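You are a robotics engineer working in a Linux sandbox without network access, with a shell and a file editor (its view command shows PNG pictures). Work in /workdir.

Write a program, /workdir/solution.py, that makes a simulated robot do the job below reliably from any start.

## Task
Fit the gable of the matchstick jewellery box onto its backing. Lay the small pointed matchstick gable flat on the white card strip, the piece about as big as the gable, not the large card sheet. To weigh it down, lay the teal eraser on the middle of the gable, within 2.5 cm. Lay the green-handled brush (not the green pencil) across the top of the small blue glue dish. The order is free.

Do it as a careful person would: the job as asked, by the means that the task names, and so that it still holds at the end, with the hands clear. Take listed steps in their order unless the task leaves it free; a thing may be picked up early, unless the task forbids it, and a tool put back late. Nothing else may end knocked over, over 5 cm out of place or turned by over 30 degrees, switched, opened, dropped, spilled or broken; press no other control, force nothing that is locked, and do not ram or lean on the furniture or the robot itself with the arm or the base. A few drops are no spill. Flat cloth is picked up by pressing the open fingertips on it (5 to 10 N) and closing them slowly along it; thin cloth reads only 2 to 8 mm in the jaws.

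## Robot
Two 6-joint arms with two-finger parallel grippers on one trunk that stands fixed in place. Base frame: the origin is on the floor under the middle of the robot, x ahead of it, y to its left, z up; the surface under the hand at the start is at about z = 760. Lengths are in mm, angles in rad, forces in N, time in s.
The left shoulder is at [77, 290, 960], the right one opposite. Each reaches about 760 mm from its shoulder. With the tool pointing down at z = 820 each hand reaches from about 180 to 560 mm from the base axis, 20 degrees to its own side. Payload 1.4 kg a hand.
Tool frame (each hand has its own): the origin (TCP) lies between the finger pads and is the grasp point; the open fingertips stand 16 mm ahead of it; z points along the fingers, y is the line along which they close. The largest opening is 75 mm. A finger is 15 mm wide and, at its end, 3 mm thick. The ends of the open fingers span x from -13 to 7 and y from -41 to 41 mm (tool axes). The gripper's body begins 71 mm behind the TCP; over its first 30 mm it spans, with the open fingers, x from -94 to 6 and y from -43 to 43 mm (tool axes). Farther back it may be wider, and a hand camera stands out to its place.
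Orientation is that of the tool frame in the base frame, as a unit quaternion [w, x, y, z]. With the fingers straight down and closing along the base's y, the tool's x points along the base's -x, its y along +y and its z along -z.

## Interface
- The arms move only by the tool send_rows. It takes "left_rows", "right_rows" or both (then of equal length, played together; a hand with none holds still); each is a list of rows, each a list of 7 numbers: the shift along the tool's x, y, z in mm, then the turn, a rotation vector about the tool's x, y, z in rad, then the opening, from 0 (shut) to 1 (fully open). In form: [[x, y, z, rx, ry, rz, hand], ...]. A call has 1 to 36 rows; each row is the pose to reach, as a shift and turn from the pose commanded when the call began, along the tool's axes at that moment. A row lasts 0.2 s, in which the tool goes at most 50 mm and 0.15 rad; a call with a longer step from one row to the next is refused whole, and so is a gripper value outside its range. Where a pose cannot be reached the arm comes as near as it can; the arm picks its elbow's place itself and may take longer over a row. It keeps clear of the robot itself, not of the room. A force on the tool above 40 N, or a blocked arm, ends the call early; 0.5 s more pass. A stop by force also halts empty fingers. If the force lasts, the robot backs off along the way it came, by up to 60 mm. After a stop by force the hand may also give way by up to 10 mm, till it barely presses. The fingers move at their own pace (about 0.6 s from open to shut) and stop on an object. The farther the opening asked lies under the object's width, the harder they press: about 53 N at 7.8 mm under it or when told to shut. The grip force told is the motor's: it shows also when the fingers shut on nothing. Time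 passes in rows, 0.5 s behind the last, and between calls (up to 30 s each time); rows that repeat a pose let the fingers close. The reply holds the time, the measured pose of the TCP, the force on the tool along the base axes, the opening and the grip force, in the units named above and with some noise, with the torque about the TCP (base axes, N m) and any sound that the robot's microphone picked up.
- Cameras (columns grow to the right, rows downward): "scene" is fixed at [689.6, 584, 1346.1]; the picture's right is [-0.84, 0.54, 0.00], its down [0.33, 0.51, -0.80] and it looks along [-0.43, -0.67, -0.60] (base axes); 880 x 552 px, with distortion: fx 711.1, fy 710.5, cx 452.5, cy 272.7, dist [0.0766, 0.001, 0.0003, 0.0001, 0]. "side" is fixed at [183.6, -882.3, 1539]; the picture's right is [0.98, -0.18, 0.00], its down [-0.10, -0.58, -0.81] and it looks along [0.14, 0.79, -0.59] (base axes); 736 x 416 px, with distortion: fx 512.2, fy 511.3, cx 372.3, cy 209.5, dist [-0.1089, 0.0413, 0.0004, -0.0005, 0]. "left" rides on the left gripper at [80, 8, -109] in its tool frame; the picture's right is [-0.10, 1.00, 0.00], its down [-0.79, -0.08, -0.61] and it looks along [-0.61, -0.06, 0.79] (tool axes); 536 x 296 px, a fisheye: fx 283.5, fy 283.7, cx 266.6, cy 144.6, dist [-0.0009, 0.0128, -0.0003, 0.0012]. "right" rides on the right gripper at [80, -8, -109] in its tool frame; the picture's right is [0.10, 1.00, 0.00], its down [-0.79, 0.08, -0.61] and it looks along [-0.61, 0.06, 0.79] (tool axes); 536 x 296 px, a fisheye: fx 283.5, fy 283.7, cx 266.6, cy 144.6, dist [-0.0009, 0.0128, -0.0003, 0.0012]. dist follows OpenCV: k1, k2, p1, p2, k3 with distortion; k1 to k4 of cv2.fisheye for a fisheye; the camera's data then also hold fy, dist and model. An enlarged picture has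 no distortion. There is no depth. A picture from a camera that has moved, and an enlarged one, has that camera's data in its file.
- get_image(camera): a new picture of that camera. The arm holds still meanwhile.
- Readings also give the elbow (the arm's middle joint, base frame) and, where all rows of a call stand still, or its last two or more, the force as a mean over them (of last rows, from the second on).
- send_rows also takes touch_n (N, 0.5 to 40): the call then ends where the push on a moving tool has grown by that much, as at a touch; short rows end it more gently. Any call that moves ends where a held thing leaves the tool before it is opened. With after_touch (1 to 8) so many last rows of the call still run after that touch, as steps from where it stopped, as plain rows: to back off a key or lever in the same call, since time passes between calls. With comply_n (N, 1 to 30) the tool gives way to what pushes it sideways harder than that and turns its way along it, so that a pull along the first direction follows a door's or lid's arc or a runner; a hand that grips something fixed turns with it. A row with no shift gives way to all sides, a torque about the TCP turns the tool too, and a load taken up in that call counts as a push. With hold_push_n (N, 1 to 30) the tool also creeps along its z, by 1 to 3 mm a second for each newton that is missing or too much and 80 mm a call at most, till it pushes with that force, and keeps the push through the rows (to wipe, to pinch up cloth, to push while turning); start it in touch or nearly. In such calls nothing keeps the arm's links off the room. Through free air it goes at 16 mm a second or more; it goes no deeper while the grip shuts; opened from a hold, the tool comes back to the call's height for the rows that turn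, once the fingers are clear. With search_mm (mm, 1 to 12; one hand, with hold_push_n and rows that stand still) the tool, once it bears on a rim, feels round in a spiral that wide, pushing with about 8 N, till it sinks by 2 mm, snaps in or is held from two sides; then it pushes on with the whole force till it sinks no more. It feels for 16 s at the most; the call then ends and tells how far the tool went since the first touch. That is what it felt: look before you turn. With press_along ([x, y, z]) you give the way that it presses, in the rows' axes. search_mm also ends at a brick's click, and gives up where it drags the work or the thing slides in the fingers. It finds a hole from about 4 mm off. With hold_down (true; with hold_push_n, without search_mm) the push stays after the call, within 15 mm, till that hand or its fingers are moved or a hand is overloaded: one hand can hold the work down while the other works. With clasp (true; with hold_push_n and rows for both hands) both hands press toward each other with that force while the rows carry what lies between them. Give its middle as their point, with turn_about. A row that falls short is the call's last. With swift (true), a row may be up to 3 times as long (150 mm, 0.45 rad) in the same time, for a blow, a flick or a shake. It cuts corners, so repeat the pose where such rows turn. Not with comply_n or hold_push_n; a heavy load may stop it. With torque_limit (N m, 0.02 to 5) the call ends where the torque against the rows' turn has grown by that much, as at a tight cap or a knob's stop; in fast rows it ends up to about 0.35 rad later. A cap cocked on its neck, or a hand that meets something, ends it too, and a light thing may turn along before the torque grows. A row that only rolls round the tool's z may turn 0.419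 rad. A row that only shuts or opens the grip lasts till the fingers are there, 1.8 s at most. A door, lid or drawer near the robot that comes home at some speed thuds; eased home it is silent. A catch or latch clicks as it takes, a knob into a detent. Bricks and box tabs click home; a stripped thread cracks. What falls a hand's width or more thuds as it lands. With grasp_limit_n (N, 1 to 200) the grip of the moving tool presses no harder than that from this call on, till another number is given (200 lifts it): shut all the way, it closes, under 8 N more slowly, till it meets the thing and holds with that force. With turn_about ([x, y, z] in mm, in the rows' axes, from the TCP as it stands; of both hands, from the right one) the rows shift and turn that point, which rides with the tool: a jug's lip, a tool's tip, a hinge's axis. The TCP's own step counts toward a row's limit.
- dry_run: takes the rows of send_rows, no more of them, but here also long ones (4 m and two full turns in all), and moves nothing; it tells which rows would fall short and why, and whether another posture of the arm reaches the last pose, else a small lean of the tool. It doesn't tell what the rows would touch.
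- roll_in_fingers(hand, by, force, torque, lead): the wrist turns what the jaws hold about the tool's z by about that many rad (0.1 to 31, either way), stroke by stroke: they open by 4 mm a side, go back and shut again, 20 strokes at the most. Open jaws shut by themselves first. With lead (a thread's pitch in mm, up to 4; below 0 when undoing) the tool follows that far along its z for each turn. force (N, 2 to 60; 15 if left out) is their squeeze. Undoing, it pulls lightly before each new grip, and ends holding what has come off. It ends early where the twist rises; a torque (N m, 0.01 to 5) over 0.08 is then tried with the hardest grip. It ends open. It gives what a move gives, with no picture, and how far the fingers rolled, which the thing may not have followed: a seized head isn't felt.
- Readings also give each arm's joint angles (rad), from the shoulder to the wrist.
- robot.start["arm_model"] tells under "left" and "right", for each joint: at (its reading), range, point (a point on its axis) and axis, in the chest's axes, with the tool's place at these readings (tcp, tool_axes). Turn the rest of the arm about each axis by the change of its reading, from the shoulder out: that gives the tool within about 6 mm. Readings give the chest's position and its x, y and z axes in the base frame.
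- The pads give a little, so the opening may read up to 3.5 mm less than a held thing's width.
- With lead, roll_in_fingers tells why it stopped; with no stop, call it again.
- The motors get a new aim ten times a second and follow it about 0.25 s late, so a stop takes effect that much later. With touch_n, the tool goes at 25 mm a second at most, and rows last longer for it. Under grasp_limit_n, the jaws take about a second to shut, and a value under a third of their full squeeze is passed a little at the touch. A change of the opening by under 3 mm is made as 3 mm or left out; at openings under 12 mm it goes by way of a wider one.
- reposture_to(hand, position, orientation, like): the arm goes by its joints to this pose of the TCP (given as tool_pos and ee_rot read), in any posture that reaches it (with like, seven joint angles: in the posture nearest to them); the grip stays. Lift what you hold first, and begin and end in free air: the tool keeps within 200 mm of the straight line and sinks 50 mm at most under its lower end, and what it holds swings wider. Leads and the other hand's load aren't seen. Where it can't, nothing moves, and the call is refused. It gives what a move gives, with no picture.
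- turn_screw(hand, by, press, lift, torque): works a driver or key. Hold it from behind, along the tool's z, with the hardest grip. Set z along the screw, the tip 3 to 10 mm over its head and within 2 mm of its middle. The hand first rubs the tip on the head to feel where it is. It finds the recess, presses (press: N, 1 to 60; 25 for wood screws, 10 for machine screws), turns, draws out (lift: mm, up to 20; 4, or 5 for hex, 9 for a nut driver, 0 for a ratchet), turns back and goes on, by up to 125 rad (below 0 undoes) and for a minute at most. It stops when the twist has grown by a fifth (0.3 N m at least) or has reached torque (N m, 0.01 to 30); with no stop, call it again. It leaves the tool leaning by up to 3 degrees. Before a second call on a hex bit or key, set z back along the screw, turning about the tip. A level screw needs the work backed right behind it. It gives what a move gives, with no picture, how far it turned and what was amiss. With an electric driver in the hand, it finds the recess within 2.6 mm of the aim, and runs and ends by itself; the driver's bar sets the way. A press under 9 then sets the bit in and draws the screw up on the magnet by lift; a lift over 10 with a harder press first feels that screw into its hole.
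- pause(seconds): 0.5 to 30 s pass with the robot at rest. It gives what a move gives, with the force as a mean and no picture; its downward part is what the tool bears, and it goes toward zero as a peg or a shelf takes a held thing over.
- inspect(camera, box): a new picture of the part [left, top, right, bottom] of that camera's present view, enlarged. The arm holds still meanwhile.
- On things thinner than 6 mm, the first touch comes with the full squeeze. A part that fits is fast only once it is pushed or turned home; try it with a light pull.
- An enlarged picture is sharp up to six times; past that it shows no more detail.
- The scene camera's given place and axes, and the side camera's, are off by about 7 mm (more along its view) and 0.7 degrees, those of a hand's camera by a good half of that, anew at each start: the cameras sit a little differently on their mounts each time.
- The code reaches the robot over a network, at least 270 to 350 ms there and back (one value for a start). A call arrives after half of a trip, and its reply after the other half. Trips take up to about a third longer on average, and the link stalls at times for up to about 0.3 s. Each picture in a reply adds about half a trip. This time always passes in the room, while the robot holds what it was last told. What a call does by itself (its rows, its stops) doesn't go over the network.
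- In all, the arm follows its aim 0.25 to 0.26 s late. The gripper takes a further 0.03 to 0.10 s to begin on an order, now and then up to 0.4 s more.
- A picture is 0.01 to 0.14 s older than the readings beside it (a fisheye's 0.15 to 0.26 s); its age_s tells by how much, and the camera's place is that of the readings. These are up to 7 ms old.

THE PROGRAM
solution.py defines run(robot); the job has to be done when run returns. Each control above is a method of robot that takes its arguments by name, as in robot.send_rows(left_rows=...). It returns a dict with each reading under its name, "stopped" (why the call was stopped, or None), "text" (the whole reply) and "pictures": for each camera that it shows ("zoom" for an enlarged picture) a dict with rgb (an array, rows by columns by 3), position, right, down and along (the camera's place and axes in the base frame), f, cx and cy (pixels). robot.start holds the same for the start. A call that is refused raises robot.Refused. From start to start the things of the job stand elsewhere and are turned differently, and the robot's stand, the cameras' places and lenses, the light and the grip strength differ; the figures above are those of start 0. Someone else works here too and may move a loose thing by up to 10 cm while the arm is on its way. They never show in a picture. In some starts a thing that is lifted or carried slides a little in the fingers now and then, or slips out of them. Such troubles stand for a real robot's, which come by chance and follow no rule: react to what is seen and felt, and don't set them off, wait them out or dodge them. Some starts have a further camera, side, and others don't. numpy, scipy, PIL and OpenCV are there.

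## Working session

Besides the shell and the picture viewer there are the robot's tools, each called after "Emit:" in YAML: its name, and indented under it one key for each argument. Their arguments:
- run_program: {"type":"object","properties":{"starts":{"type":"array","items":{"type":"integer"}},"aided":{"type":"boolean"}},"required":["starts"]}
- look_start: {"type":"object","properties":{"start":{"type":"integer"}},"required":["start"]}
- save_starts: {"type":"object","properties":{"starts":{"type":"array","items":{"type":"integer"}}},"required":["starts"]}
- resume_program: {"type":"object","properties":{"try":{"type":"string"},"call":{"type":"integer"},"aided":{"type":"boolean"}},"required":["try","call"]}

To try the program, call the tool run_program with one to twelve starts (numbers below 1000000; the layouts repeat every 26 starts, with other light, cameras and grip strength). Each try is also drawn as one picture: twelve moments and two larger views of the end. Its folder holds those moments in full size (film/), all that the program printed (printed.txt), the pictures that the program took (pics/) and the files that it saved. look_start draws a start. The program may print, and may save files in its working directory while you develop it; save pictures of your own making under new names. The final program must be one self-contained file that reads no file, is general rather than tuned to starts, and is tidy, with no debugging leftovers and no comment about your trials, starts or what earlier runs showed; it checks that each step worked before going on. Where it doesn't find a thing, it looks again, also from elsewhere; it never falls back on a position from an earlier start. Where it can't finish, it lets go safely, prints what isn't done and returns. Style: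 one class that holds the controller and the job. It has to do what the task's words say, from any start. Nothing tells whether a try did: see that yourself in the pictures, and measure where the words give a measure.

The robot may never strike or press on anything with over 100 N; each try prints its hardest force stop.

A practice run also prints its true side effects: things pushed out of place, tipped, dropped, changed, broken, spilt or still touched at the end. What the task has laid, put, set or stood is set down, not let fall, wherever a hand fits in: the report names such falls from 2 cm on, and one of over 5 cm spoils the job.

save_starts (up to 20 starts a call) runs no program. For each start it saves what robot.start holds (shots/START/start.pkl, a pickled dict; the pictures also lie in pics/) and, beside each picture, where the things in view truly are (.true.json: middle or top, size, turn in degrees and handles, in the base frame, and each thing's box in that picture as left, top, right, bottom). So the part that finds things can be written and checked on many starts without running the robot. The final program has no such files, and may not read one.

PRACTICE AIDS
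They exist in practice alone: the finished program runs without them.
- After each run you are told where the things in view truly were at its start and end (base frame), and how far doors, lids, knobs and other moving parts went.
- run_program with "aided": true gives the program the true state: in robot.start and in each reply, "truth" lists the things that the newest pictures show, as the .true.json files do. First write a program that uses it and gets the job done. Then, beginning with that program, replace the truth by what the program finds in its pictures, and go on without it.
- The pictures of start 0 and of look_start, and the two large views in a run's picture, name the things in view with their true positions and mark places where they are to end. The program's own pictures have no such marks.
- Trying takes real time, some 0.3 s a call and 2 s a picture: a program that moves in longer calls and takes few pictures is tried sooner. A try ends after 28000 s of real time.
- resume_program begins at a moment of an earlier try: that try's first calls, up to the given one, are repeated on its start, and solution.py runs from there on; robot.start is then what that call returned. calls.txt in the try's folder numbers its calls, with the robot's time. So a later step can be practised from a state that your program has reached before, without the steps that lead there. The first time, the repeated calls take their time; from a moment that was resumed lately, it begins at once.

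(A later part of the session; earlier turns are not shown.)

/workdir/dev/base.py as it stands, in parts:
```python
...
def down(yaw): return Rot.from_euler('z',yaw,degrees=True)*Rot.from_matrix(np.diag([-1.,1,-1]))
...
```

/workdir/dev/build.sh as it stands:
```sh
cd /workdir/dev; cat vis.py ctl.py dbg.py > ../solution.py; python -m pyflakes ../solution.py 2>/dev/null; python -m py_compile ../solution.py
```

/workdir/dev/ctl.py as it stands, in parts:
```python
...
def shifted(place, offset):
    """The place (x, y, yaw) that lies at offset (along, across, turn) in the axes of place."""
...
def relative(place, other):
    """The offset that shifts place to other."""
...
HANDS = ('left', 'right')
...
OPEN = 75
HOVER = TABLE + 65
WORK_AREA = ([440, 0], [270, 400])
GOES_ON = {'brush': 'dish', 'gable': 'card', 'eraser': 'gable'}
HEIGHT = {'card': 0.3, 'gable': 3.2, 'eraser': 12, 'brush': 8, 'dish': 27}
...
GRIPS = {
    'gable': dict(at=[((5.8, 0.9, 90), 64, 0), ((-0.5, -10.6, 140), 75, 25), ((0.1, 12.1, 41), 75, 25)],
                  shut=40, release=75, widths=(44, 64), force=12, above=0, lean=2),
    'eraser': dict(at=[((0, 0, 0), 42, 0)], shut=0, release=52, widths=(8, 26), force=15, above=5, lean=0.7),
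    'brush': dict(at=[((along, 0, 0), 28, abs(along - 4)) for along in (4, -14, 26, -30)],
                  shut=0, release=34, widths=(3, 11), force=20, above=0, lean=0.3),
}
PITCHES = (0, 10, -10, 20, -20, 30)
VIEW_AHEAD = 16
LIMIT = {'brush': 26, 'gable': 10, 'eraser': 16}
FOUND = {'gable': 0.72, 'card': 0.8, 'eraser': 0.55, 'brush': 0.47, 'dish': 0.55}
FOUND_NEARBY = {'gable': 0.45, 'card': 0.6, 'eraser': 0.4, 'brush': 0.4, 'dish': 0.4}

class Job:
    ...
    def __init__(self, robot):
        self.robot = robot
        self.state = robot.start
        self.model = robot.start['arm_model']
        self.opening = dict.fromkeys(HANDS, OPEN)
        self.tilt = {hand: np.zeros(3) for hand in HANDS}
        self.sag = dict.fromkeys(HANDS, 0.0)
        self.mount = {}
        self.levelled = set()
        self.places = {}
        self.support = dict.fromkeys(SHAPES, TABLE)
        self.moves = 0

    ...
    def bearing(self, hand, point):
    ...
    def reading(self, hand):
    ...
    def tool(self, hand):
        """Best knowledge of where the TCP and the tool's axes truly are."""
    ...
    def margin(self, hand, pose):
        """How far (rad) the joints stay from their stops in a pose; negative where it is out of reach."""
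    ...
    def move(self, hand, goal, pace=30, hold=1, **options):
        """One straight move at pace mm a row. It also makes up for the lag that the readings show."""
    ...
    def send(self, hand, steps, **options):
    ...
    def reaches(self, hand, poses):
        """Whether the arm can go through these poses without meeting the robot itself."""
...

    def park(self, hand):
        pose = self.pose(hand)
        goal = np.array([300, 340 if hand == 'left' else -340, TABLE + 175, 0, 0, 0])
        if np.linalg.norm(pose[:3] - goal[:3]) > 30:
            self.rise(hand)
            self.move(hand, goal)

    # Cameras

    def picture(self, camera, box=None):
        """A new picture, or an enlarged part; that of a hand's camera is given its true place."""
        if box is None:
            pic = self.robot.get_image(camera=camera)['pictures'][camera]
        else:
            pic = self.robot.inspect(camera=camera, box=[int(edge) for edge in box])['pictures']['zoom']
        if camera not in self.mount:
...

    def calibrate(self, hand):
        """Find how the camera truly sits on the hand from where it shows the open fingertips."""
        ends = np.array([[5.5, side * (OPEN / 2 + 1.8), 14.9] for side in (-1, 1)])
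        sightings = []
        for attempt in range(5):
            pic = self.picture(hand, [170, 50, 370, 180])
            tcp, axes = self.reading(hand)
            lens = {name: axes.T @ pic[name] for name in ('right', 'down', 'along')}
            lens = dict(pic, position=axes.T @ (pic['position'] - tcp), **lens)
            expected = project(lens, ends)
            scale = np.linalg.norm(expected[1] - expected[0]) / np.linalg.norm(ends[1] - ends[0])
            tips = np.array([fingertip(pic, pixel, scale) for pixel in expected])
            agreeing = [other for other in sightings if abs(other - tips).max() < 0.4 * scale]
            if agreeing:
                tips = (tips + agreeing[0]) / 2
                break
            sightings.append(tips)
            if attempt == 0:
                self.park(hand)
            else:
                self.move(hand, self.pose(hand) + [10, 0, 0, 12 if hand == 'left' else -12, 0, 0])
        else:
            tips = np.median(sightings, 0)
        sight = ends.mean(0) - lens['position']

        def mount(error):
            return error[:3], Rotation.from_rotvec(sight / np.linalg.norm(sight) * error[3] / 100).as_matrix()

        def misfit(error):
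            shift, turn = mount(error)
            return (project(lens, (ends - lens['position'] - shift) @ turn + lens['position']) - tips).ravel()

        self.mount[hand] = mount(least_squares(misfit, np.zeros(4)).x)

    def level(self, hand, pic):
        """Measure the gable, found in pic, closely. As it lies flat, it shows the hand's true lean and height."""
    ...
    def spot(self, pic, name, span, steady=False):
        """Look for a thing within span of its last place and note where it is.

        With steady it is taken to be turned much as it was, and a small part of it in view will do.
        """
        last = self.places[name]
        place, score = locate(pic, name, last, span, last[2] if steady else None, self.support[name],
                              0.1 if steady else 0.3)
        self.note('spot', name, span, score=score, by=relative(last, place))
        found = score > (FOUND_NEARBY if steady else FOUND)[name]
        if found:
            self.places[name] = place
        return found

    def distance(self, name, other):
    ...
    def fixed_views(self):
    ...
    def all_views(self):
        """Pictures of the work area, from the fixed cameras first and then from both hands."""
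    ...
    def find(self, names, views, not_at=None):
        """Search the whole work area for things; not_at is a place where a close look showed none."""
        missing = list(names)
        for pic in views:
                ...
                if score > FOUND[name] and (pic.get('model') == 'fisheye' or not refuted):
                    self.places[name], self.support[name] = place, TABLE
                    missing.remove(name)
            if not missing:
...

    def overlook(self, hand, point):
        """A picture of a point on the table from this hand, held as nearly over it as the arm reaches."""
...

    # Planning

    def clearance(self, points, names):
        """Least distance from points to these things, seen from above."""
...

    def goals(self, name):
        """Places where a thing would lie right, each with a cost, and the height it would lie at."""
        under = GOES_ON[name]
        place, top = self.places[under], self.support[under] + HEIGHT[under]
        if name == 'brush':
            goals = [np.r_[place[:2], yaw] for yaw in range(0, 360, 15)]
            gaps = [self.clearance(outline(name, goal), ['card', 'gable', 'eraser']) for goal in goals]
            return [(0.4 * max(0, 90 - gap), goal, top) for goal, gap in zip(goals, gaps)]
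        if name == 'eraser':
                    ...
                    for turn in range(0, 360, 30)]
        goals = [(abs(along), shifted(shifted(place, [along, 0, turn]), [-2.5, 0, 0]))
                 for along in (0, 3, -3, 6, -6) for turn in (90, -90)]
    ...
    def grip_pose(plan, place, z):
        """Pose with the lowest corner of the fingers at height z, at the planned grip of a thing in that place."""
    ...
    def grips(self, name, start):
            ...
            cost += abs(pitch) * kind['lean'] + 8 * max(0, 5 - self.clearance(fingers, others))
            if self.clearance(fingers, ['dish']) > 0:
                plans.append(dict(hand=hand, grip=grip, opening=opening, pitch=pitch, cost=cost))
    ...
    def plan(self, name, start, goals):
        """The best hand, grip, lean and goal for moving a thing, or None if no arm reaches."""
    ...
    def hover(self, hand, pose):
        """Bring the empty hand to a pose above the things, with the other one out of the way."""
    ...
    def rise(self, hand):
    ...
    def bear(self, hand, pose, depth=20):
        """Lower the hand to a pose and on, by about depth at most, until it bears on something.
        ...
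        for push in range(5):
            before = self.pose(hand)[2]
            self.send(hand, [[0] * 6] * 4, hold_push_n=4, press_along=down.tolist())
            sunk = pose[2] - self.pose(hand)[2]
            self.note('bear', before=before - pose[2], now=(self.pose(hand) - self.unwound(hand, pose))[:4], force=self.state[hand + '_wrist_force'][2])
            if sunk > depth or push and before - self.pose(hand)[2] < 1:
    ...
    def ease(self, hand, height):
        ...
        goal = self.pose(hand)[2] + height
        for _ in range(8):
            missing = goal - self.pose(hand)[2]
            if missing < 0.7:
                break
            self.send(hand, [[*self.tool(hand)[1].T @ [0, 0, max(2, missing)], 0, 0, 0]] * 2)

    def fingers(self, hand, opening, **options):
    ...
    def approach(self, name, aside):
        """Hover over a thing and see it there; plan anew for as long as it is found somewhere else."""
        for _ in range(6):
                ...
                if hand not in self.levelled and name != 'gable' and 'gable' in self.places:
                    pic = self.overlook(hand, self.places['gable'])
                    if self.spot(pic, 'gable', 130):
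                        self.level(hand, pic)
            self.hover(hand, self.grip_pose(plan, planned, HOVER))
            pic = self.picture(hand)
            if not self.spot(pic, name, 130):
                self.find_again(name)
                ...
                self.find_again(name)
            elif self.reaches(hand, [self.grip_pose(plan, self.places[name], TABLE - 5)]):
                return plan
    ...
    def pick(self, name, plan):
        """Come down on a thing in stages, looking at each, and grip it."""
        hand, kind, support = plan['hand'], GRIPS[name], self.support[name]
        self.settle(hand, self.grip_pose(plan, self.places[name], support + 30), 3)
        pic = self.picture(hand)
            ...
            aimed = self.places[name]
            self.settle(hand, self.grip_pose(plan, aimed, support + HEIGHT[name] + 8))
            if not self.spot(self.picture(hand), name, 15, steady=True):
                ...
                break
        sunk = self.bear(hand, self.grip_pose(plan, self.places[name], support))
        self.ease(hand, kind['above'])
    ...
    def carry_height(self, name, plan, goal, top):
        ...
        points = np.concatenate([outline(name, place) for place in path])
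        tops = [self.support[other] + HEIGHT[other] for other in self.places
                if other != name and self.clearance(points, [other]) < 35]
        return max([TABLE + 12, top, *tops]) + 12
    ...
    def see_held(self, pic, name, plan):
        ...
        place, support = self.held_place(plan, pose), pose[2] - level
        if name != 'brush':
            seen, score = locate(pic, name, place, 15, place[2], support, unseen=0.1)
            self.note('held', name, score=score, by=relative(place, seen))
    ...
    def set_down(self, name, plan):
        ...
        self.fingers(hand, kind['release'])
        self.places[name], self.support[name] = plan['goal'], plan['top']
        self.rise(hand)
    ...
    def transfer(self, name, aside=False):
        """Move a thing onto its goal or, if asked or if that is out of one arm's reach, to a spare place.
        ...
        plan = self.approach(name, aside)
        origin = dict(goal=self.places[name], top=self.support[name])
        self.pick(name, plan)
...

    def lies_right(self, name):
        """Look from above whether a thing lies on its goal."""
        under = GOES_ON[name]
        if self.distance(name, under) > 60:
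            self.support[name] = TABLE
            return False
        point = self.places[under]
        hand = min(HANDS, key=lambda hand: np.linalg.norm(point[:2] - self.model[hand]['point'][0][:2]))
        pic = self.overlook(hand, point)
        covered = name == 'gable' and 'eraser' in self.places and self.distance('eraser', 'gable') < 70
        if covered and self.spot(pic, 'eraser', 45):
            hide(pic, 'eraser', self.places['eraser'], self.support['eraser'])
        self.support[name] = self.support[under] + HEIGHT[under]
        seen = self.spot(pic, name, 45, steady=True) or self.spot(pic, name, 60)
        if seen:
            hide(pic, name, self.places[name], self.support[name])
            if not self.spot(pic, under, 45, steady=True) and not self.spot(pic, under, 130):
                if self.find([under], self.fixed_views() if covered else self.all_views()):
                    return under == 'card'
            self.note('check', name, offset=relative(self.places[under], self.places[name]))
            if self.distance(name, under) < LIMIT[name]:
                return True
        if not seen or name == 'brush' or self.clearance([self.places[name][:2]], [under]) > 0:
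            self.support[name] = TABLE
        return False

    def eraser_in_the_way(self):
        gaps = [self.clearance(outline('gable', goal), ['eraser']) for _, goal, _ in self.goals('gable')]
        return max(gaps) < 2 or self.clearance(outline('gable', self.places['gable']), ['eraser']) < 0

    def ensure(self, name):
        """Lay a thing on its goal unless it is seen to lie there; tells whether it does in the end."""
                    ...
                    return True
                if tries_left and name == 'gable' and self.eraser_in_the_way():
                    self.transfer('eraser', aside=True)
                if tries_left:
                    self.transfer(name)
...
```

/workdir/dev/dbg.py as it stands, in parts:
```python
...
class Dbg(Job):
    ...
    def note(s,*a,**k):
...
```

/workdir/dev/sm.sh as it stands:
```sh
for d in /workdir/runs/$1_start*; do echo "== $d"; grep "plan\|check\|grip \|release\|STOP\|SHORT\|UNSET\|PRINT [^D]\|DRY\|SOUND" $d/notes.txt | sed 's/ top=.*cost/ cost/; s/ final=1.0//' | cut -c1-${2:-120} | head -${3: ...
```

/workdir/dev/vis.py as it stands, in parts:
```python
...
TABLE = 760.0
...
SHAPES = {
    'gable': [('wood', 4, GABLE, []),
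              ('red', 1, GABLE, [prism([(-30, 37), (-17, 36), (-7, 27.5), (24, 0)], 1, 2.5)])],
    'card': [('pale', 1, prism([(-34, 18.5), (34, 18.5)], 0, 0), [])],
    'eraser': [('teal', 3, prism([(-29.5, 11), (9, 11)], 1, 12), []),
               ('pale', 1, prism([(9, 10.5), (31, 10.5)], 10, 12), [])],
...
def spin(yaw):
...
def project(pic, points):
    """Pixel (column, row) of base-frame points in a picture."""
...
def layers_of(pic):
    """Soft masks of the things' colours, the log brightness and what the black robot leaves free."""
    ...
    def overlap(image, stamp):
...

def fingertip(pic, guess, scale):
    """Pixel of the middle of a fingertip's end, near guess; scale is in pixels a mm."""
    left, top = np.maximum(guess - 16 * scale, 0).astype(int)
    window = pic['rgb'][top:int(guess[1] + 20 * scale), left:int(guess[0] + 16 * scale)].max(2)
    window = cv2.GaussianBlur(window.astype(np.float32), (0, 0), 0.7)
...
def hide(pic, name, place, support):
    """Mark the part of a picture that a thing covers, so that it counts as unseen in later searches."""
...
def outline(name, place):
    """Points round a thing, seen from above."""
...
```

View /workdir/dev/a.png

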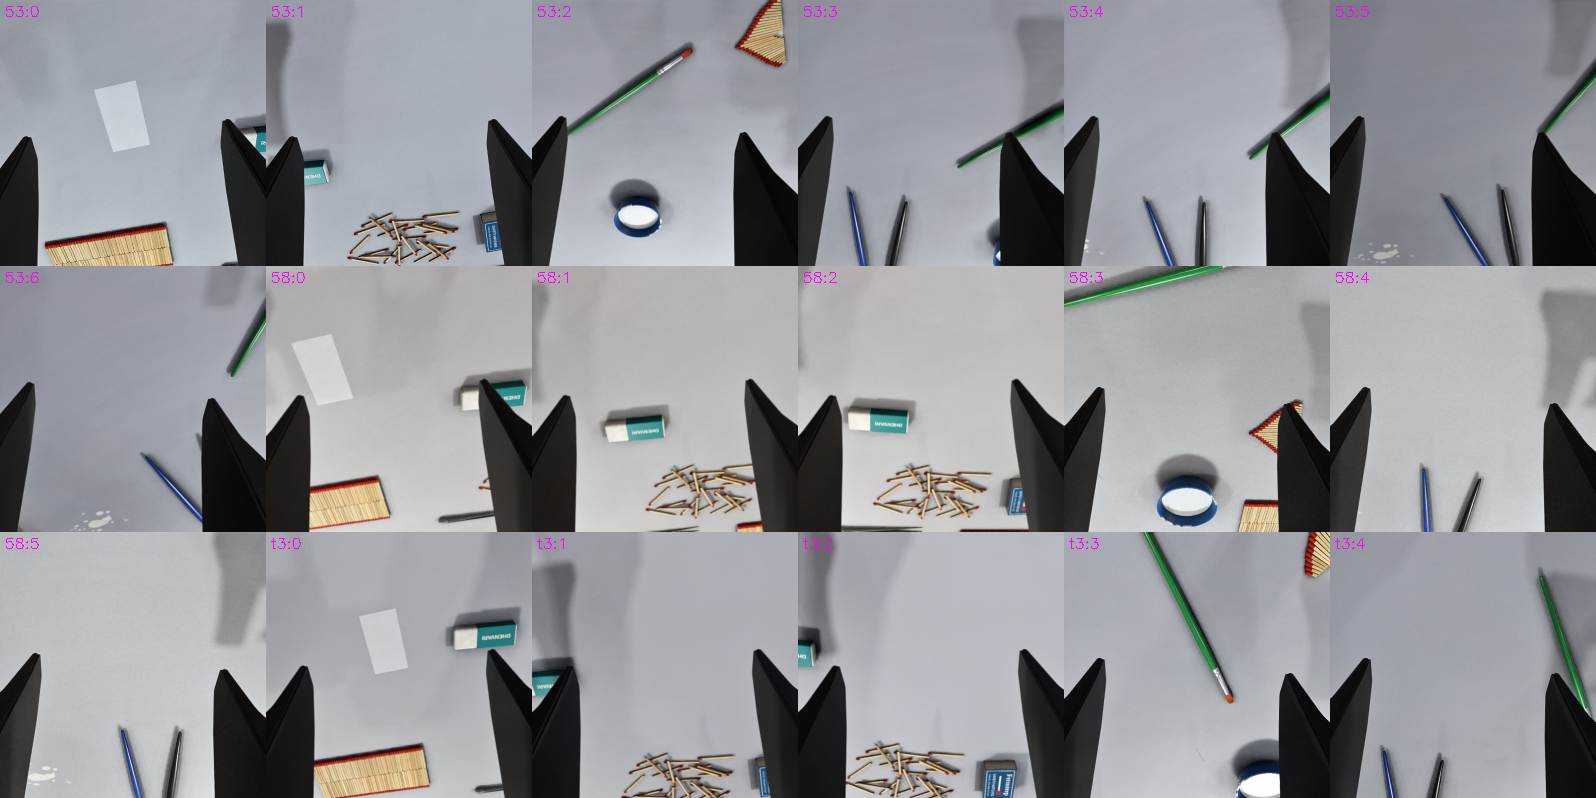

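```bash
cd /workdir/dev; python - <<'E'
s=open('ctl.py').read()
def rep(a,b,n=1):
    global s
    assert s.count(a)==n,(s.count(a),a)
    s=s.replace(a,b)
def between(a,b,new):
    global s
    i=s.index(a); j=s.index(b,i); s=s[:i]+new+s[j:]
between("    def park(self","    # Cameras",'''    def park(self, hand):
        if np.linalg.norm(self.pose(hand)[:3] - PARKED[hand][:3]) > 30:
            self.rise(hand)
            self.move(hand, PARKED[hand])

''')
rep("WORK_AREA =","PARKED = {hand: np.array([300, y, TABLE + 175, 0, 0, 0]) for hand, y in zip(HANDS, (340, -340))}\nWORK_AREA =")
between("    def calibrate(self","        sight = ends.mean(0)",'''    def calibrate(self, hand):
        """Find how the camera truly sits on the hand from where it shows the open fingertips.

        They are what stays dark in pictures over different parts of the table.
        """
        brightest = 0
        for pose in np.linspace(self.pose(hand), PARKED[hand], 4):
            self.move(hand, pose)
            pic = self.picture(hand, [170, 50, 370, 180])
            brightest = np.maximum(brightest, pic['rgb'].max(2))
        tcp, axes = self.reading(hand)
        lens = {name: axes.T @ pic[name] for name in ('right', 'down', 'along')}
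        lens = dict(pic, position=axes.T @ (pic['position'] - tcp), **lens)
        ends = np.array([[5.5, side * (OPEN / 2 + 1.8), 14.9] for side in (-1, 1)])
        expected = project(lens, ends)
        scale = np.linalg.norm(expected[1] - expected[0]) / np.linalg.norm(ends[1] - ends[0])
        tips = np.array([fingertip(brightest, pixel, scale) for pixel in expected])
''')
rep("        self.mount[hand] = mount(least_squares(misfit, np.zeros(4)).x)\n","        self.mount[hand] = mount(least_squares(misfit, np.zeros(4)).x)\n        self.note('mount', hand, shift=self.mount[hand][0])\n")
rep("        self.support = dict.fromkeys(SHAPES, TABLE)\n","")
rep("self.support[name],\n                              0.1 if steady else 0.3)","self.support(name),\n                              0.1 if steady else 0.5)")
rep("self.places[name], self.support[name] = place, TABLE","self.places[name] = place")
between("    def overlook(self","    # Planning",'''    def overlook(self, hand, name):
        """A picture of all of a thing, and of what lies on it, from as nearly above it as the arm reaches."""
        point, radius = self.places[name], 100 if name in ('brush', 'dish') else 67
        yaw = self.bearing(hand, point)
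        for pitch, back in ((0, -50), (15, -17), (30, 16), (30, 66), (30, 136)):
            x, y, _ = shifted([*point[:2], yaw], [-radius - back, 0, 0])
            pose = np.array([x, y, TABLE + 1.5 * radius - 20, yaw, pitch, 0])
            if self.margin(hand, pose) > 0.1:
                break
        self.hover(hand, pose)
        return self.picture(hand)

''')
rep('''    def goals(self, name):''','''    def gap(self, name, other):
        """The gap between two things, seen from above; negative where they overlap."""
        return self.clearance(outline(name, self.places[name]), [other])

    def support(self, name):
        """The height of what a thing lies on."""
        under = GOES_ON.get(name)
        if under and self.clearance([self.places[name][:2]], [under]) < 0:
            return self.top(under)
        leaning = name == 'brush' and self.gap('brush', 'dish') < -8
        return TABLE + (LEANING_BRUSH if leaning else 0)

    def top(self, name):
        return self.support(name) + HEIGHT[name]

    def goals(self, name):''')
rep("VIEW_AHEAD = 16\n","VIEW_AHEAD = 16\nLEANING_BRUSH = 18  # height of its middle with one end on the dish and one on the table\n")
rep("self.places[under], self.support[under] + HEIGHT[under]\n","self.places[under], self.top(under)\n")
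rep("for along in (4, -14, 26, -30)]","for along in (4, -14, 26)]")
rep("widths=(3, 11)","widths=(5.5, 11)")
rep("LIMIT = {'brush': 26,","LIMIT = {'brush': 20,")
rep("'eraser': 0.4, 'brush': 0.4, 'dish': 0.4}","'eraser': 0.4, 'brush': 0.5, 'dish': 0.45}")
rep("if self.clearance(fingers, ['dish']) > 0:","if self.clearance(fingers, ['dish']) > 4:")
rep("pic = self.overlook(hand, self.places['gable'])","pic = self.overlook(hand, 'gable')")
rep("""            self.hover(hand, self.grip_pose(plan, planned, HOVER))
            pic = self.picture(hand)
""","""            pic = self.overlook(hand, name)
""")
rep('"""Hover over a thing and see it there;','"""Look down on a thing and see it there;')
rep("[self.grip_pose(plan, self.places[name], TABLE - 5)]","[self.grip_pose(plan, self.places[name], z) for z in (HOVER, TABLE - 5)]")
rep("""        hand, kind, support = plan['hand'], GRIPS[name], self.support[name]
""","""        hand, kind, support = plan['hand'], GRIPS[name], self.support(name)
        self.hover(hand, self.grip_pose(plan, self.places[name], HOVER))
        self.opening[hand] = plan['opening']
""")
rep("""            self.level(hand, pic)
        self.opening[hand] = plan['opening']
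        for _ in range(3):""","""            self.level(hand, pic)
        for _ in range(3):""")
rep("support + HEIGHT[name] + 8))","support + HEIGHT[name] + 10))")
rep("sunk = self.bear(hand, self.grip_pose(plan, self.places[name], support))","sunk = self.bear(hand, self.grip_pose(plan, self.places[name], TABLE))")
rep("""        tops = [self.support[other] + HEIGHT[other] for other in self.places
                if other != name and self.clearance(points, [other]) < 35]""","""        tops = [self.top(other) for other in self.places if other != name and self.clearance(points, [other]) < 35]""")
rep("self.places[name], self.support[name] = plan['goal'], plan['top']","self.places[name] = plan['goal']")
rep("origin = dict(goal=self.places[name], top=self.support[name])","origin = dict(goal=self.places[name], top=TABLE)")
between("    def lies_right(self","    def ensure(self",'''    def lies_right(self, name):
        """Look from above whether a thing lies on its goal."""
        under = GOES_ON[name]
        if self.gap(name, under) > 0:
            return False
        hand = min(HANDS, key=lambda hand: np.linalg.norm(self.places[under][:2] - PARKED[hand][:2]))
        pic = self.overlook(hand, under)
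        covered = name == 'gable' and 'eraser' in self.places and self.gap('eraser', 'gable') < 15
        if covered and self.spot(pic, 'eraser', 45):
            hide(pic, 'eraser', self.places['eraser'], self.support('eraser'))
        if not (name != 'brush' and self.spot(pic, name, 45, steady=True) or self.spot(pic, name, 130)):
            return False
        hide(pic, name, self.places[name], self.support(name))
        if not self.spot(pic, under, 45, steady=True) and not self.spot(pic, under, 130):
            if self.find([under], self.fixed_views() if covered else self.all_views()):
                return under == 'card'
        self.note('check', name, offset=relative(self.places[under], self.places[name]))
        return self.distance(name, under) < LIMIT[name]

    def in_the_way(self, name):
        """What has to go to a spare place before a thing can be laid on its goal, if anything."""
        if name == 'brush' and self.gap('brush', 'dish') < -8:
            return 'brush'
        if name == 'gable' and 'eraser' in self.places:
            room = max(self.clearance(outline(name, goal), ['eraser']) for _, goal, _ in self.goals(name))
            if room < 2 or self.gap('gable', 'eraser') < 0:
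                return 'eraser'
        return None

''')
rep("""                if tries_left and name == 'gable' and self.eraser_in_the_way():
                    self.transfer('eraser', aside=True)
""","""                if tries_left and self.in_the_way(name):
                    self.transfer(self.in_the_way(name), aside=True)
""")
assert 'self.support[' not in s
open('ctl.py','w').write(s)
s=open('vis.py').read()
rep("def fingertip(pic, guess, scale):","def fingertip(image, guess, scale):")
rep("window = pic['rgb'][top:int(guess[1] + 20 * scale), left:int(guess[0] + 16 * scale)].max(2)","window = image[top:int(guess[1] + 20 * scale), left:int(guess[0] + 16 * scale)]")
open('vis.py','w').write(s)
E
sh build.sh; sed -i 's/"plan\\|/"mount\\|level\\|plan\\|/' sm.sh
```

```text
(no output)
```

Emit:
run_program:
  starts: [53,58,68,70,71,72]

```text
start 53: the program ran to its end; ended at 259 s after 179 calls; force stops 0; side effects: none; picture: runs/016_start53/film.png
truly, at the start (base frame, mm): matchstick gable middle [299.0, -75.0, 762.0], turned -77.0 degrees; card strip middle [400.0, 100.0, 760.0], its own corners [[364.0, 114.0, 760.0], [368.0, 77.0, 760.0], [436.0, 85.0, 760.0], [432.0, 122.0, 760.0]], 100% lying open; eraser middle [435.0, 230.0, 766.0], turned -90.0 degrees; glue brush middle [385.0, -215.0, 764.0], turned 132.0 degrees; glue dish middle [572.0, -182.0, 773.0], turned -180.0 degrees; long matchstick panel middle [588.0, 62.0, 763.0], turned -90.0 degrees; match middle [516.0, 301.0, 761.0], turned -66.0 degrees; match middle [530.0, 290.0, 761.0], turned -71.0 degrees; match middle [526.0, 306.0, 764.0], turned 33.0 degrees; match middle [556.0, 274.0, 761.0], turned -43.0 degrees; match middle [521.0, 336.0, 761.0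], turned -92.0 degrees; match middle [536.0, 323.0, 764.0], turned 7.0 degrees; match middle [574.0, 290.0, 761.0], turned 106.0 degrees; match middle [587.0, 274.0, 761.0], turned -114.0 degrees; match middle [578.0, 297.0, 764.0], turned 84.0 degrees; match middle [533.0, 351.0, 761.0], turned -79.0 degrees
truly, at the end (base frame, mm): matchstick gable middle [394.0, 103.0, 762.0], turned -94.0 degrees; card strip middle [399.0, 101.0, 760.0], its own corners [[363.0, 116.0, 760.0], [368.0, 79.0, 760.0], [435.0, 87.0, 760.0], [431.0, 124.0, 760.0]], 100% lying open; eraser middle [397.0, 103.0, 769.0], turned -171.0 degrees; glue brush middle [579.0, -183.0, 790.0], turned 166.0 degrees; glue dish middle [572.0, -182.0, 773.0], turned -180.0 degrees; match middle [516.0, 376.0, 761.0], turned -88.0 degrees; match middle [516.0, 301.0, 761.0], turned -66.0 degrees; match middle [521.0, 336.0, 761.0], turned -92.0 degrees; match middle [526.0, 306.0, 764.0], turned 33.0 degrees; match middle [533.0, 351.0, 761.0], turned -79.0 degrees; match middle [536.0, 323.0, 764.0], turned 7.0 degrees; match middle [530.0, 290.0, 761.0], turned -71.0 degrees; match middle [536.0, 365.0, 764.0], turned 65.0 degrees; match middle [535.0, 374.0, 764.0], turned 64.0 degrees; match middle [536.0, 318.0, 761.0], turned 113.0 degrees; match middle [544.0, 377.0, 761.0], turned 94.0 degrees

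start 58: the program ran to its end; ended at 260 s after 173 calls; force stops 0; side effects: none; picture: runs/016_start58/film.png
truly, at the start (base frame, mm): matchstick gable middle [447.0, 41.0, 762.0], turned -91.0 degrees; card strip middle [400.0, 150.0, 760.0], its own corners [[364.0, 164.0, 760.0], [368.0, 128.0, 760.0], [436.0, 136.0, 760.0], [432.0, 172.0, 760.0]], 100% lying open; eraser middle [442.0, 310.0, 766.0], turned -90.0 degrees; glue brush middle [318.0, -94.0, 764.0], turned 112.0 degrees; glue dish middle [553.0, -39.0, 773.0], turned 90.0 degrees; match middle [516.0, 351.0, 761.0], turned -66.0 degrees; match middle [530.0, 340.0, 761.0], turned -71.0 degrees; match middle [526.0, 356.0, 764.0], turned 33.0 degrees; match middle [556.0, 324.0, 761.0], turned -43.0 degrees; match middle [536.0, 369.0, 761.0], turned 113.0 degrees; match middle [536.0, 373.0, 764.0], turned 7.0 degrees; long matchstick panel middle [588.0, 112.0, 763.0], turned -90.0 degrees; match middle [587.0, 324.0, 761.0], turned -114.0 degrees; match middle [516.0, 426.0, 761.0], turned -88.0 degrees; match middle [536.0, 415.0, 764.0], turned 65.0 degrees; match middle [563.0, 386.0, 764.0], turned 23.0 degrees
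truly, at the end (base frame, mm): matchstick gable middle [394.0, 153.0, 762.0], turned -96.0 degrees; card strip middle [399.0, 150.0, 760.0], its own corners [[363.0, 165.0, 760.0], [368.0, 128.0, 760.0], [435.0, 136.0, 760.0], [431.0, 173.0, 760.0]], 100% lying open; eraser middle [396.0, 155.0, 769.0], turned -171.0 degrees; glue brush middle [567.0, -31.0, 790.0], turned 47.0 degrees; glue dish middle [554.0, -38.0, 773.0], turned 90.0 degrees; match middle [516.0, 351.0, 761.0], turned -66.0 degrees; match middle [526.0, 356.0, 764.0], turned 33.0 degrees; match middle [521.0, 386.0, 761.0], turned -92.0 degrees; match middle [530.0, 340.0, 761.0], turned -71.0 degrees; match middle [516.0, 426.0, 761.0], turned -88.0 degrees; match middle [536.0, 369.0, 761.0], turned 113.0 degrees; match middle [536.0, 373.0, 764.0], turned 7.0 degrees; match middle [533.0, 401.0, 761.0], turned -79.0 degrees; match middle [536.0, 415.0, 764.0], turned 65.0 degrees; match middle [535.0, 424.0, 764.0], turned 65.0 degrees; match middle [551.0, 387.0, 761.0], turned 91.0 degrees
truly, parts that move: blue matchbox tray slides from 0 (shut) to 40 (open) mm: 0 at the start, 0 to 0 on the way, 0 at the end; tweezer leg turns from 0 (shut) to 4 (open) degrees: -0 at the start, -0 to -0 on the way, -0 at the end
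gable: the gable is no longer under the hand

start 68: the program ran to its end; ended at 313 s after 220 calls; force stops 0; side effects: none; picture: runs/016_start68/film.png
truly, at the start (base frame, mm): matchstick gable middle [289.0, 61.0, 762.0], turned -127.0 degrees; card strip middle [400.0, 150.0, 760.0], its own corners [[364.0, 164.0, 760.0], [369.0, 127.0, 760.0], [436.0, 135.0, 760.0], [432.0, 172.0, 760.0]], 100% lying open; eraser middle [433.0, 310.0, 766.0], turned -90.0 degrees; glue brush middle [341.0, -64.0, 764.0], turned -158.0 degrees; glue dish middle [544.0, -90.0, 773.0], turned 169.0 degrees; match middle [516.0, 351.0, 761.0], turned -66.0 degrees; match middle [530.0, 340.0, 761.0], turned -71.0 degrees; match middle [526.0, 356.0, 764.0], turned 33.0 degrees; match middle [556.0, 324.0, 761.0], turned -43.0 degrees; match middle [536.0, 368.0, 761.0], turned 113.0 degrees; match middle [521.0, 386.0, 761.0], turned -92.0 degrees; match middle [536.0, 373.0, 764.0], turned 7.0 degrees; long matchstick panel middle [588.0, 112.0, 763.0], turned -90.0 degrees; match middle [574.0, 340.0, 761.0], turned 106.0 degrees; match middle [587.0, 324.0, 761.0], turned -114.0 degrees; match middle [578.0, 347.0, 764.0], turned 84.0 degrees
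truly, at the end (base frame, mm): matchstick gable middle [392.0, 146.0, 762.0], turned -97.0 degrees; card strip middle [399.0, 146.0, 760.0], its own corners [[364.0, 162.0, 760.0], [367.0, 124.0, 760.0], [434.0, 130.0, 760.0], [432.0, 167.0, 760.0]], 100% lying open; eraser middle [399.0, 146.0, 769.0], turned -172.0 degrees; glue brush middle [560.0, -84.0, 790.0], turned -164.0 degrees; glue dish middle [544.0, -90.0, 773.0], turned 169.0 degrees; match middle [516.0, 351.0, 761.0], turned -66.0 degrees; match middle [526.0, 356.0, 764.0], turned 33.0 degrees; match middle [521.0, 386.0, 761.0], turned -92.0 degrees; match middle [530.0, 340.0, 761.0], turned -71.0 degrees; match middle [516.0, 426.0, 761.0], turned -88.0 degrees; match middle [536.0, 368.0, 761.0], turned 113.0 degrees; match middle [536.0, 373.0, 764.0], turned 7.0 degrees; match middle [533.0, 401.0, 761.0], turned -79.0 degrees; match middle [536.0, 415.0, 764.0], turned 65.0 degrees; match middle [535.0, 424.0, 764.0], turned 64.0 degrees; match middle [552.0, 387.0, 761.0], turned 91.0 degrees

start 70: the program ran to its end; ended at 261 s after 170 calls; force stops 0; side effects: none; picture: runs/016_start70/film.png
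truly, at the start (base frame, mm): matchstick gable middle [301.0, 118.0, 762.0], turned -80.0 degrees; card strip middle [400.0, 100.0, 760.0], its own corners [[364.0, 114.0, 760.0], [368.0, 77.0, 760.0], [436.0, 85.0, 760.0], [432.0, 122.0, 760.0]], 100% lying open; eraser middle [418.0, 265.0, 766.0], turned -90.0 degrees; glue brush middle [454.0, -54.0, 764.0], turned 86.0 degrees; glue dish middle [529.0, -181.0, 774.0], turned -111.0 degrees; match middle [516.0, 301.0, 761.0], turned -66.0 degrees; match middle [530.0, 290.0, 761.0], turned -71.0 degrees; match middle [526.0, 306.0, 764.0], turned 33.0 degrees; match middle [556.0, 274.0, 761.0], turned -43.0 degrees; match middle [521.0, 336.0, 761.0], turned -92.0 degrees; match middle [536.0, 318.0, 761.0], turned 113.0 degrees; match middle [536.0, 323.0, 764.0], turned 7.0 degrees; match middle [533.0, 351.0, 761.0], turned -79.0 degrees; match middle [574.0, 290.0, 761.0], turned 106.0 degrees; match middle [516.0, 376.0, 761.0], turned -88.0 degrees; match middle [552.0, 337.0, 761.0], turned 91.0 degrees
truly, at the end (base frame, mm): matchstick gable middle [399.0, 101.0, 762.0], turned -96.0 degrees; card strip middle [400.0, 98.0, 760.0], its own corners [[364.0, 113.0, 760.0], [368.0, 76.0, 760.0], [436.0, 84.0, 760.0], [431.0, 121.0, 760.0]], 100% lying open; eraser middle [402.0, 101.0, 769.0], turned -172.0 degrees; glue brush middle [542.0, -192.0, 791.0], turned 118.0 degrees; glue dish middle [529.0, -181.0, 774.0], turned -110.0 degrees; match middle [516.0, 301.0, 761.0], turned -66.0 degrees; match middle [516.0, 376.0, 761.0], turned -88.0 degrees; match middle [521.0, 336.0, 761.0], turned -92.0 degrees; match middle [526.0, 306.0, 764.0], turned 33.0 degrees; match middle [533.0,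 351.0, 761.0], turned -79.0 degrees; match middle [530.0, 290.0, 761.0], turned -71.0 degrees; match middle [536.0, 323.0, 764.0], turned 7.0 degrees; match middle [536.0, 318.0, 761.0], turned 113.0 degrees; match middle [536.0, 365.0, 764.0], turned 65.0 degrees; match middle [535.0, 374.0, 764.0], turned 64.0 degrees; match middle [544.0, 377.0, 761.0], turned 94.0 degrees
eraser: the eraser is no longer under the hand

start 71: the program ran to its end; ended at 259 s after 181 calls; force stops 0; side effects: none; picture: runs/016_start71/film.png
truly, at the start (base frame, mm): matchstick gable middle [289.0, 63.0, 762.0], turned -114.0 degrees; card strip middle [400.0, 100.0, 760.0], its own corners [[364.0, 114.0, 760.0], [368.0, 78.0, 760.0], [436.0, 86.0, 760.0], [432.0, 122.0, 760.0]], 100% lying open; eraser middle [433.0, 233.0, 766.0], turned -90.0 degrees; glue brush middle [315.0, -67.0, 764.0], turned 15.0 degrees; glue dish middle [496.0, -132.0, 773.0], turned -46.0 degrees; match middle [516.0, 301.0, 761.0], turned -66.0 degrees; match middle [530.0, 290.0, 761.0], turned -71.0 degrees; match middle [526.0, 306.0, 764.0], turned 33.0 degrees; match middle [521.0, 336.0, 761.0], turned -92.0 degrees; match middle [536.0, 319.0, 761.0], turned 113.0 degrees; match middle [556.0, 274.0, 761.0], turned -43.0 degrees; match middle [536.0, 323.0, 764.0], turned 7.0 degrees; match middle [533.0, 351.0, 761.0], turned -79.0 degrees; match middle [516.0, 376.0, 761.0], turned -88.0 degrees; match middle [574.0, 290.0, 761.0], turned 106.0 degrees; match middle [551.0, 337.0, 761.0], turned 91.0 degrees
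truly, at the end (base frame, mm): matchstick gable middle [401.0, 101.0, 762.0], turned -95.0 degrees; card strip middle [397.0, 101.0, 760.0], its own corners [[363.0, 119.0, 760.0], [363.0, 82.0, 760.0], [431.0, 82.0, 760.0], [431.0, 119.0, 760.0]], 100% lying open; eraser middle [404.0, 104.0, 769.0], turned -175.0 degrees; glue brush middle [503.0, -127.0, 790.0], turned -42.0 degrees; glue dish middle [496.0, -132.0, 773.0], turned -46.0 degrees; match middle [516.0, 376.0, 761.0], turned -88.0 degrees; match middle [516.0, 301.0, 761.0], turned -66.0 degrees; match middle [521.0, 336.0, 761.0], turned -92.0 degrees; match middle [526.0, 306.0, 764.0], turned 33.0 degrees; match middle [533.0, 351.0, 761.0], turned -79.0 degrees; match middle [536.0, 323.0, 764.0], turned 7.0 degrees; match middle [530.0, 290.0, 761.0], turned -71.0 degrees; match middle [536.0, 365.0, 764.0], turned 65.0 degrees; match middle [535.0, 374.0, 764.0], turned 65.0 degrees; match middle [536.0, 319.0, 761.0], turned 113.0 degrees; match middle [544.0, 377.0, 761.0], turned 94.0 degrees
brush: the brush is no longer under the hand

start 72: the program ran to its end; ended at 533 s after 360 calls; force stops 0; side effects: none; picture: runs/016_start72/film.png
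truly, at the start (base frame, mm): matchstick gable middle [304.0, 85.0, 762.0], turned -166.0 degrees; card strip middle [350.0, 150.0, 760.0], its own corners [[314.0, 164.0, 760.0], [319.0, 127.0, 760.0], [386.0, 135.0, 760.0], [382.0, 172.0, 760.0]], 100% lying open; eraser middle [365.0, 294.0, 766.0], turned -90.0 degrees; glue brush middle [307.0, -86.0, 764.0], turned 141.0 degrees; glue dish middle [486.0, -91.0, 773.0], turned 179.0 degrees; match middle [466.0, 351.0, 761.0], turned -66.0 degrees; match middle [480.0, 340.0, 761.0], turned -71.0 degrees; match middle [476.0, 356.0, 764.0], turned 33.0 degrees; match middle [506.0, 324.0, 761.0], turned -43.0 degrees; match middle [486.0, 368.0, 761.0], turned 113.0 degrees; match middle [486.0, 373.0, 764.0], turned 7.0 degrees; match middle [471.0, 386.0, 761.0], turned -92.0 degrees; long matchstick panel middle [538.0, 112.0, 763.0], turned -90.0 degrees; match middle [524.0, 340.0, 761.0], turned 106.0 degrees; match middle [537.0, 324.0, 761.0], turned -114.0 degrees; match middle [528.0, 347.0, 764.0], turned 84.0 degrees
truly, at the end (base frame, mm): matchstick gable middle [340.0, 147.0, 762.0], turned -101.0 degrees; card strip middle [347.0, 144.0, 760.0], its own corners [[312.0, 161.0, 760.0], [314.0, 124.0, 760.0], [381.0, 127.0, 760.0], [380.0, 164.0, 760.0]], 100% lying open; eraser middle [349.0, 145.0, 769.0], turned -178.0 degrees; glue brush middle [488.0, -96.0, 790.0], turned 134.0 degrees; glue dish middle [486.0, -91.0, 773.0], turned 179.0 degrees; match middle [466.0, 351.0, 761.0], turned -66.0 degrees; match middle [476.0, 356.0, 764.0], turned 33.0 degrees; match middle [471.0, 386.0, 761.0], turned -92.0 degrees; match middle [480.0, 340.0, 761.0], turned -71.0 degrees; match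 middle [466.0, 426.0, 761.0], turned -88.0 degrees; match middle [486.0, 373.0, 764.0], turned 7.0 degrees; match middle [486.0, 368.0, 761.0], turned 113.0 degrees; match middle [483.0, 401.0, 761.0], turned -79.0 degrees; match middle [486.0, 415.0, 764.0], turned 65.0 degrees; match middle [485.0, 424.0, 764.0], turned 64.0 degrees; match middle [502.0, 387.0, 761.0], turned 91.0 degrees
truly, parts that move: tweezer leg turns from 0 (shut) to 4 (open) degrees: -0 at the start, -0 to -0 on the way, -0 at the end
gable: the gable is not in the fingers
eraser: the eraser is not in the fingers
```

```bash
cd /workdir/runs; for s in 58 68 70; do echo == $s; awk '/check brush/{print; exit} /bear|grip |release|spot (brush|dish)|plan/{print}' 016_start$s/notes.txt | cut -c1-100; done; echo == 72;  grep -v "find\|bear\|mount" 016_start72/notes.txt | awk '$1>85' | cut -c1-135 | grep -v "spot.*score=0.[6-9]" | head -48
```

```text
== 58
16 p8 plan brush right grip=[4. 0. 0.] opening=28.0 pitch=30.0 cost=11.22 goal=[550. -42.  45.] top=
30 p11 spot brush 130 score=0.73 by=[-6.3  0.3 -2. ]
38 p12 spot brush 25 score=0.72 by=[-0.5  1.7  0. ]
40 p13 spot brush 15 score=0.71 by=[ 0.9 -0.3  0. ]
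45 p13 bear before=0.78 now=[ 0.1  0.7 -1.1  0.1] force=6.4
47 p13 bear before=-1.12 now=[ 0.3  0.5 -1.2  0.1] force=6.8
52 p13 grip opening=6.8 sunk=1.22 z=2.01
62 p14 spot dish 25 score=0.82 by=[  1.3   2.1 -24. ]
67 p15 spot dish 15 score=0.82 by=[  0.   0. -24.]
71 p15 bear before=6.04 now=[3.3 1.1 3.6 0.3] force=1.2
72 p15 bear before=3.64 now=[5.9 2.7 0.6 0.5] force=3.4
74 p15 bear before=0.55 now=[ 7.8  3.9 -1.   0.9] force=4.2
76 p15 bear before=-0.97 now=[10.6  4.3 -2.1  1. ] force=4.6
78 p15 bear before=-2.07 now=[10.9  5.6 -2.   1.1] force=6.4
79 p15 release sunk=2.04 at=[11.   5.5 -1.7]
86 p16 spot brush 130 score=0.73 by=[14.8 -9.2  0. ]
86 p16 spot dish 45 score=0.78 by=[  5.    0.1 -24. ]
86 p16 check brush offset=[ -4.9  15.4 123. ]
== 68
16 p8 plan brush right grip=[  4.   0. 180.] opening=28.0 pitch=30.0 cost=9.21 goal=[547. -96. 195.]
29 p11 spot brush 130 score=0.78 by=[ 3.9 -3.7 -2. ]
35 p12 spot brush 25 score=0.72 by=[ 1.5 -3.2  1. ]
38 p13 spot brush 15 score=0.68 by=[-0.5 -1.4  0. ]
43 p13 bear before=-1.15 now=[-0.8  0.1 -4.6  0. ] force=7.4
45 p13 bear before=-4.63 now=[-0.7  0.  -4.6  0. ] force=8.6
50 p13 grip opening=6.7 sunk=4.63 z=-1.31
59 p14 spot dish 25 score=0.8 by=[ -2.4   3.8 -24. ]
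68 p15 spot dish 15 score=0.81 by=[ -0.9  -0.5 -24. ]
72 p15 bear before=10.7 now=[3.2 2.5 2.1 0.1] force=2.0
74 p15 bear before=2.14 now=[ 6.1  3.9  0.7 -0. ] force=5.2
75 p15 bear before=0.65 now=[ 8.5  5.3 -1.2 -0.1] force=4.4
77 p15 bear before=-1.16 now=[10.3  5.9 -1.2 -0. ] force=5.8
78 p15 release sunk=1.19 at=[10.4  5.8 -1.1]
85 p16 spot brush 130 score=0.72 by=[-15.3   1.   -1. ]
85 p16 spot dish 45 score=0.72 by=[  2.4  -1.8 -24. ]
85 p16 check brush offset=[ -2.5  16.9 -88. ]
== 70
16 p8 plan brush right grip=[4. 0. 0.] opening=28.0 pitch=0.0 cost=3.36 goal=[ 535. -181.  120.] top
30 p11 spot brush 130 score=0.7 by=[-8.3  4.4  1. ]
38 p12 spot brush 25 score=0.73 by=[10.5  0.6  1. ]
43 p13 spot brush 15 score=0.73 by=[1. 0. 0.]
48 p13 bear before=7.62 now=[ 4.6  3.8  4.4 -0. ] force=4.2
50 p13 bear before=4.42 now=[ 5.   3.6  4.1 -0.1] force=5.0
54 p13 grip opening=7.0 sunk=-4.12 z=4.12
61 p14 spot dish 25 score=0.81 by=[  0.4  -4.  -24. ]
65 p15 spot dish 15 score=0.78 by=[ -1.8   0.1 -24. ]
69 p15 bear before=8.81 now=[ 4.8  0.6  2.1 -0. ] force=2.0
71 p15 bear before=2.11 now=[ 4.7  0.7 -5.  -0. ] force=4.2
72 p15 bear before=-4.99 now=[ 4.9  0.7 -4.9 -0. ] force=5.1
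74 p15 release sunk=4.89 at=[ 5.   0.7 -4.9]
84 p16 spot brush 130 score=0.64 by=[-13.1   5.3   0. ]
84 p16 spot dish 45 score=0.7 by=[ -5.   -9.4 -24. ]
84 p16 check brush offset=[  16.1   10.9 -162. ]
== 72
93 p18 check brush offset=[   4.     0.3 -123. ]
97 p18 plan gable left grip=[ 5.8  0.9 90. ] opening=64.0 pitch=0.0 cost=2.07 goal=[330.7 150.5 -84. ] top=760.3 final=1.0
102 p20 level left misfit=0.1 seen=1.0 lean=[-0.1 -2.2] z=-0.0
108 p22 level left misfit=0.09 seen=1.0 lean=[-0.6  0.1] z=0.31
123 p23 grip opening=49.6 sunk=0.2 z=-0.2
128 p23 STOP stopped in row 5 (left hand): the held thing left the tool; the commanded pose is now the measured one
137 p23 PRINT gable: the gable is not in the fingers
143 p24 plan gable left grip=[ 5.8  0.9 90. ] opening=64.0 pitch=0.0 cost=1.98 goal=[330.7 150.5 -84. ] top=760.3 final=1.0
148 p26 level left misfit=0.1 seen=0.99 lean=[ 0.4 -0.2] z=-0.34
155 p28 level left misfit=0.09 seen=1.0 lean=[-0.5  0.1] z=-0.2
170 p29 grip opening=49.6 sunk=0.15 z=-0.55
179 p30 held gable score=0.89 by=[-0.1 -1.5  1. ]
183 p31 held gable score=0.89 by=[0. 0. 0.]
192 p32 held gable score=0.9 by=[0. 0. 0.]
208 p32 release sunk=2.0 at=[-2.4  0.9  1.1]
215 p33 check gable offset=[ -1.4   7.2 -92. ]
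215 p33 plan eraser left grip=[  0.   0. 180.] opening=42.0 pitch=0.0 cost=2.58 goal=[344.2 154.5 185. ] top=763.5 final=1.0
246 p36 grip opening=21.5 sunk=1.89 z=5.31
256 p37 held eraser score=0.67 by=[-0.1 -1.5 -1. ]
264 p38 held eraser score=0.69 by=[-2.   0.2 -1. ]
272 p38 release sunk=-1.19 at=[ 4.  -0.7  6.4]
278 p39 check eraser offset=[  3.5   5.2 -89. ]
284 p40 check brush offset=[  2.4   1.8 -99. ]
292 p41 check gable offset=[ -1.1  11.7 -90. ]
292 p41 plan eraser left grip=[  0.   0. 180.] opening=42.0 pitch=0.0 cost=2.18 goal=[350.   0. 180.] top=760.0 final=0.0
324 p44 grip opening=21.4 sunk=-3.09 z=6.0
339 p44 release sunk=2.8 at=[ 1.5 -1.8  2.4]
344 p44 plan gable left grip=[ 5.8  0.9 90. ] opening=64.0 pitch=0.0 cost=0.0 goal=[347.7 145.5 -84. ] top=760.3 final=1.0
348 p46 level left misfit=0.09 seen=1.0 lean=[-0.1 -0.4] z=-4.43
355 p48 level left misfit=0.09 seen=1.0 lean=[0.3 0.1] z=0.41
368 p49 grip opening=49.8 sunk=-0.07 z=-0.13
374 p50 held gable score=0.89 by=[-1.1 -0.4  1. ]
380 p51 held gable score=0.9 by=[ 1. -0.  0.]
395 p51 release sunk=1.2 at=[-4.3  1.3  0.5]
402 p52 check gable offset=[ -3.5   2.6 -91. ]
402 p52 plan eraser left grip=[  0.   0. 180.] opening=42.0 pitch=0.0 cost=0.0 goal=[341.5 150.  180. ] top=763.5 final=1.0
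436 p55 grip opening=21.5 sunk=-0.5 z=9.51
442 p55 STOP stopped in row 8 (left hand): the held thing left the tool; the commanded pose is now the measured one
443 p55 PRINT eraser: the eraser is not in the fingers
450 p56 plan eraser left grip=[  0.   0. 180.] opening=42.0 pitch=0.0 cost=0.03 goal=[341.5 150.  180. ] top=763.5 final=1.0
484 p59 grip opening=21.5 sunk=1.39 z=5.52
489 p60 held eraser score=0.65 by=[-2. -2.  0.]
498 p61 held eraser score=0.68 by=[-0.5  0.  -1. ]
505 p61 release sunk=1.61 at=[ 4.2 -1.9  3.5]
511 p62 check eraser offset=[  3.6   7.9 -91. ]
517 p63 check brush offset=[  1.1   4.  -75. ]
525 p64 spot card 45 score=0.54 by=[-0.  -1.5  1. ]
525 p64 spot card 130 score=0.34 by=[-29.7 -37.5 147. ]
```

```bash
cd /workdir/dev; python - <<'E'
s=open('ctl.py').read()
def rep(a,b,n=1):
    global s
    assert s.count(a)==n,(s.count(a),a)
    s=s.replace(a,b)
rep("""            before = self.pose(hand)[2]
            self.send(hand, [[0] * 6] * 4, hold_push_n=4, press_along=down.tolist())
""","""            before = self.pose(hand)[2]
            drift = self.tool(hand)[1].T @ [*(self.pose(hand) - pose)[:2], 0]
            self.send(hand, [[*-drift, 0, 0, 0]] * 4, hold_push_n=4, press_along=down.tolist())
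""")
rep("""        for _ in range(8):
            missing = goal - self.pose(hand)[2]
            if missing < 0.7:
                break
            self.send(hand, [[*self.tool(hand)[1].T @ [0, 0, max(2, missing)], 0, 0, 0]] * 2)
""","""        for _ in range(12):
            if self.pose(hand)[2] > goal - 0.7:
                break
            self.send(hand, [[*self.tool(hand)[1].T @ [0, 0, 2.5], 0, 0, 0]] * 2)
""")
rep("above=5,","above=4.5,")
rep("[-2.5, 0, 0]))","[2, 0, 0]))")
rep("'gable': 10, 'eraser': 16}","'gable': 12, 'eraser': 16}")
rep("""        if name != 'brush':
            seen, score""","""        if name == 'brush':
            self.note('held', name, end=handle_end(pic, place, support))
        else:
            seen, score""")
open('ctl.py','w').write(s)
s=open('vis.py').read()
rep("def fingertip(",'''def handle_end(pic, place, support):
    """How far from the brush's supposed middle its green handle is seen to meet the ferrule."""
    along, across = np.meshgrid(np.arange(10, 85), np.arange(-5, 6))
    points = np.stack([along, across, np.full(along.shape, 4)], -1) @ spin(place[2]).T + [*place[:2], support]
    green = ndimage.map_coordinates(layers_of(pic)['green'], project(pic, points).T[::-1], order=1)
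    return along[green.T > 0.5].max(initial=0)


def fingertip(''')
open('vis.py','w').write(s)
E
sh build.sh
```

```text
(no output)
```

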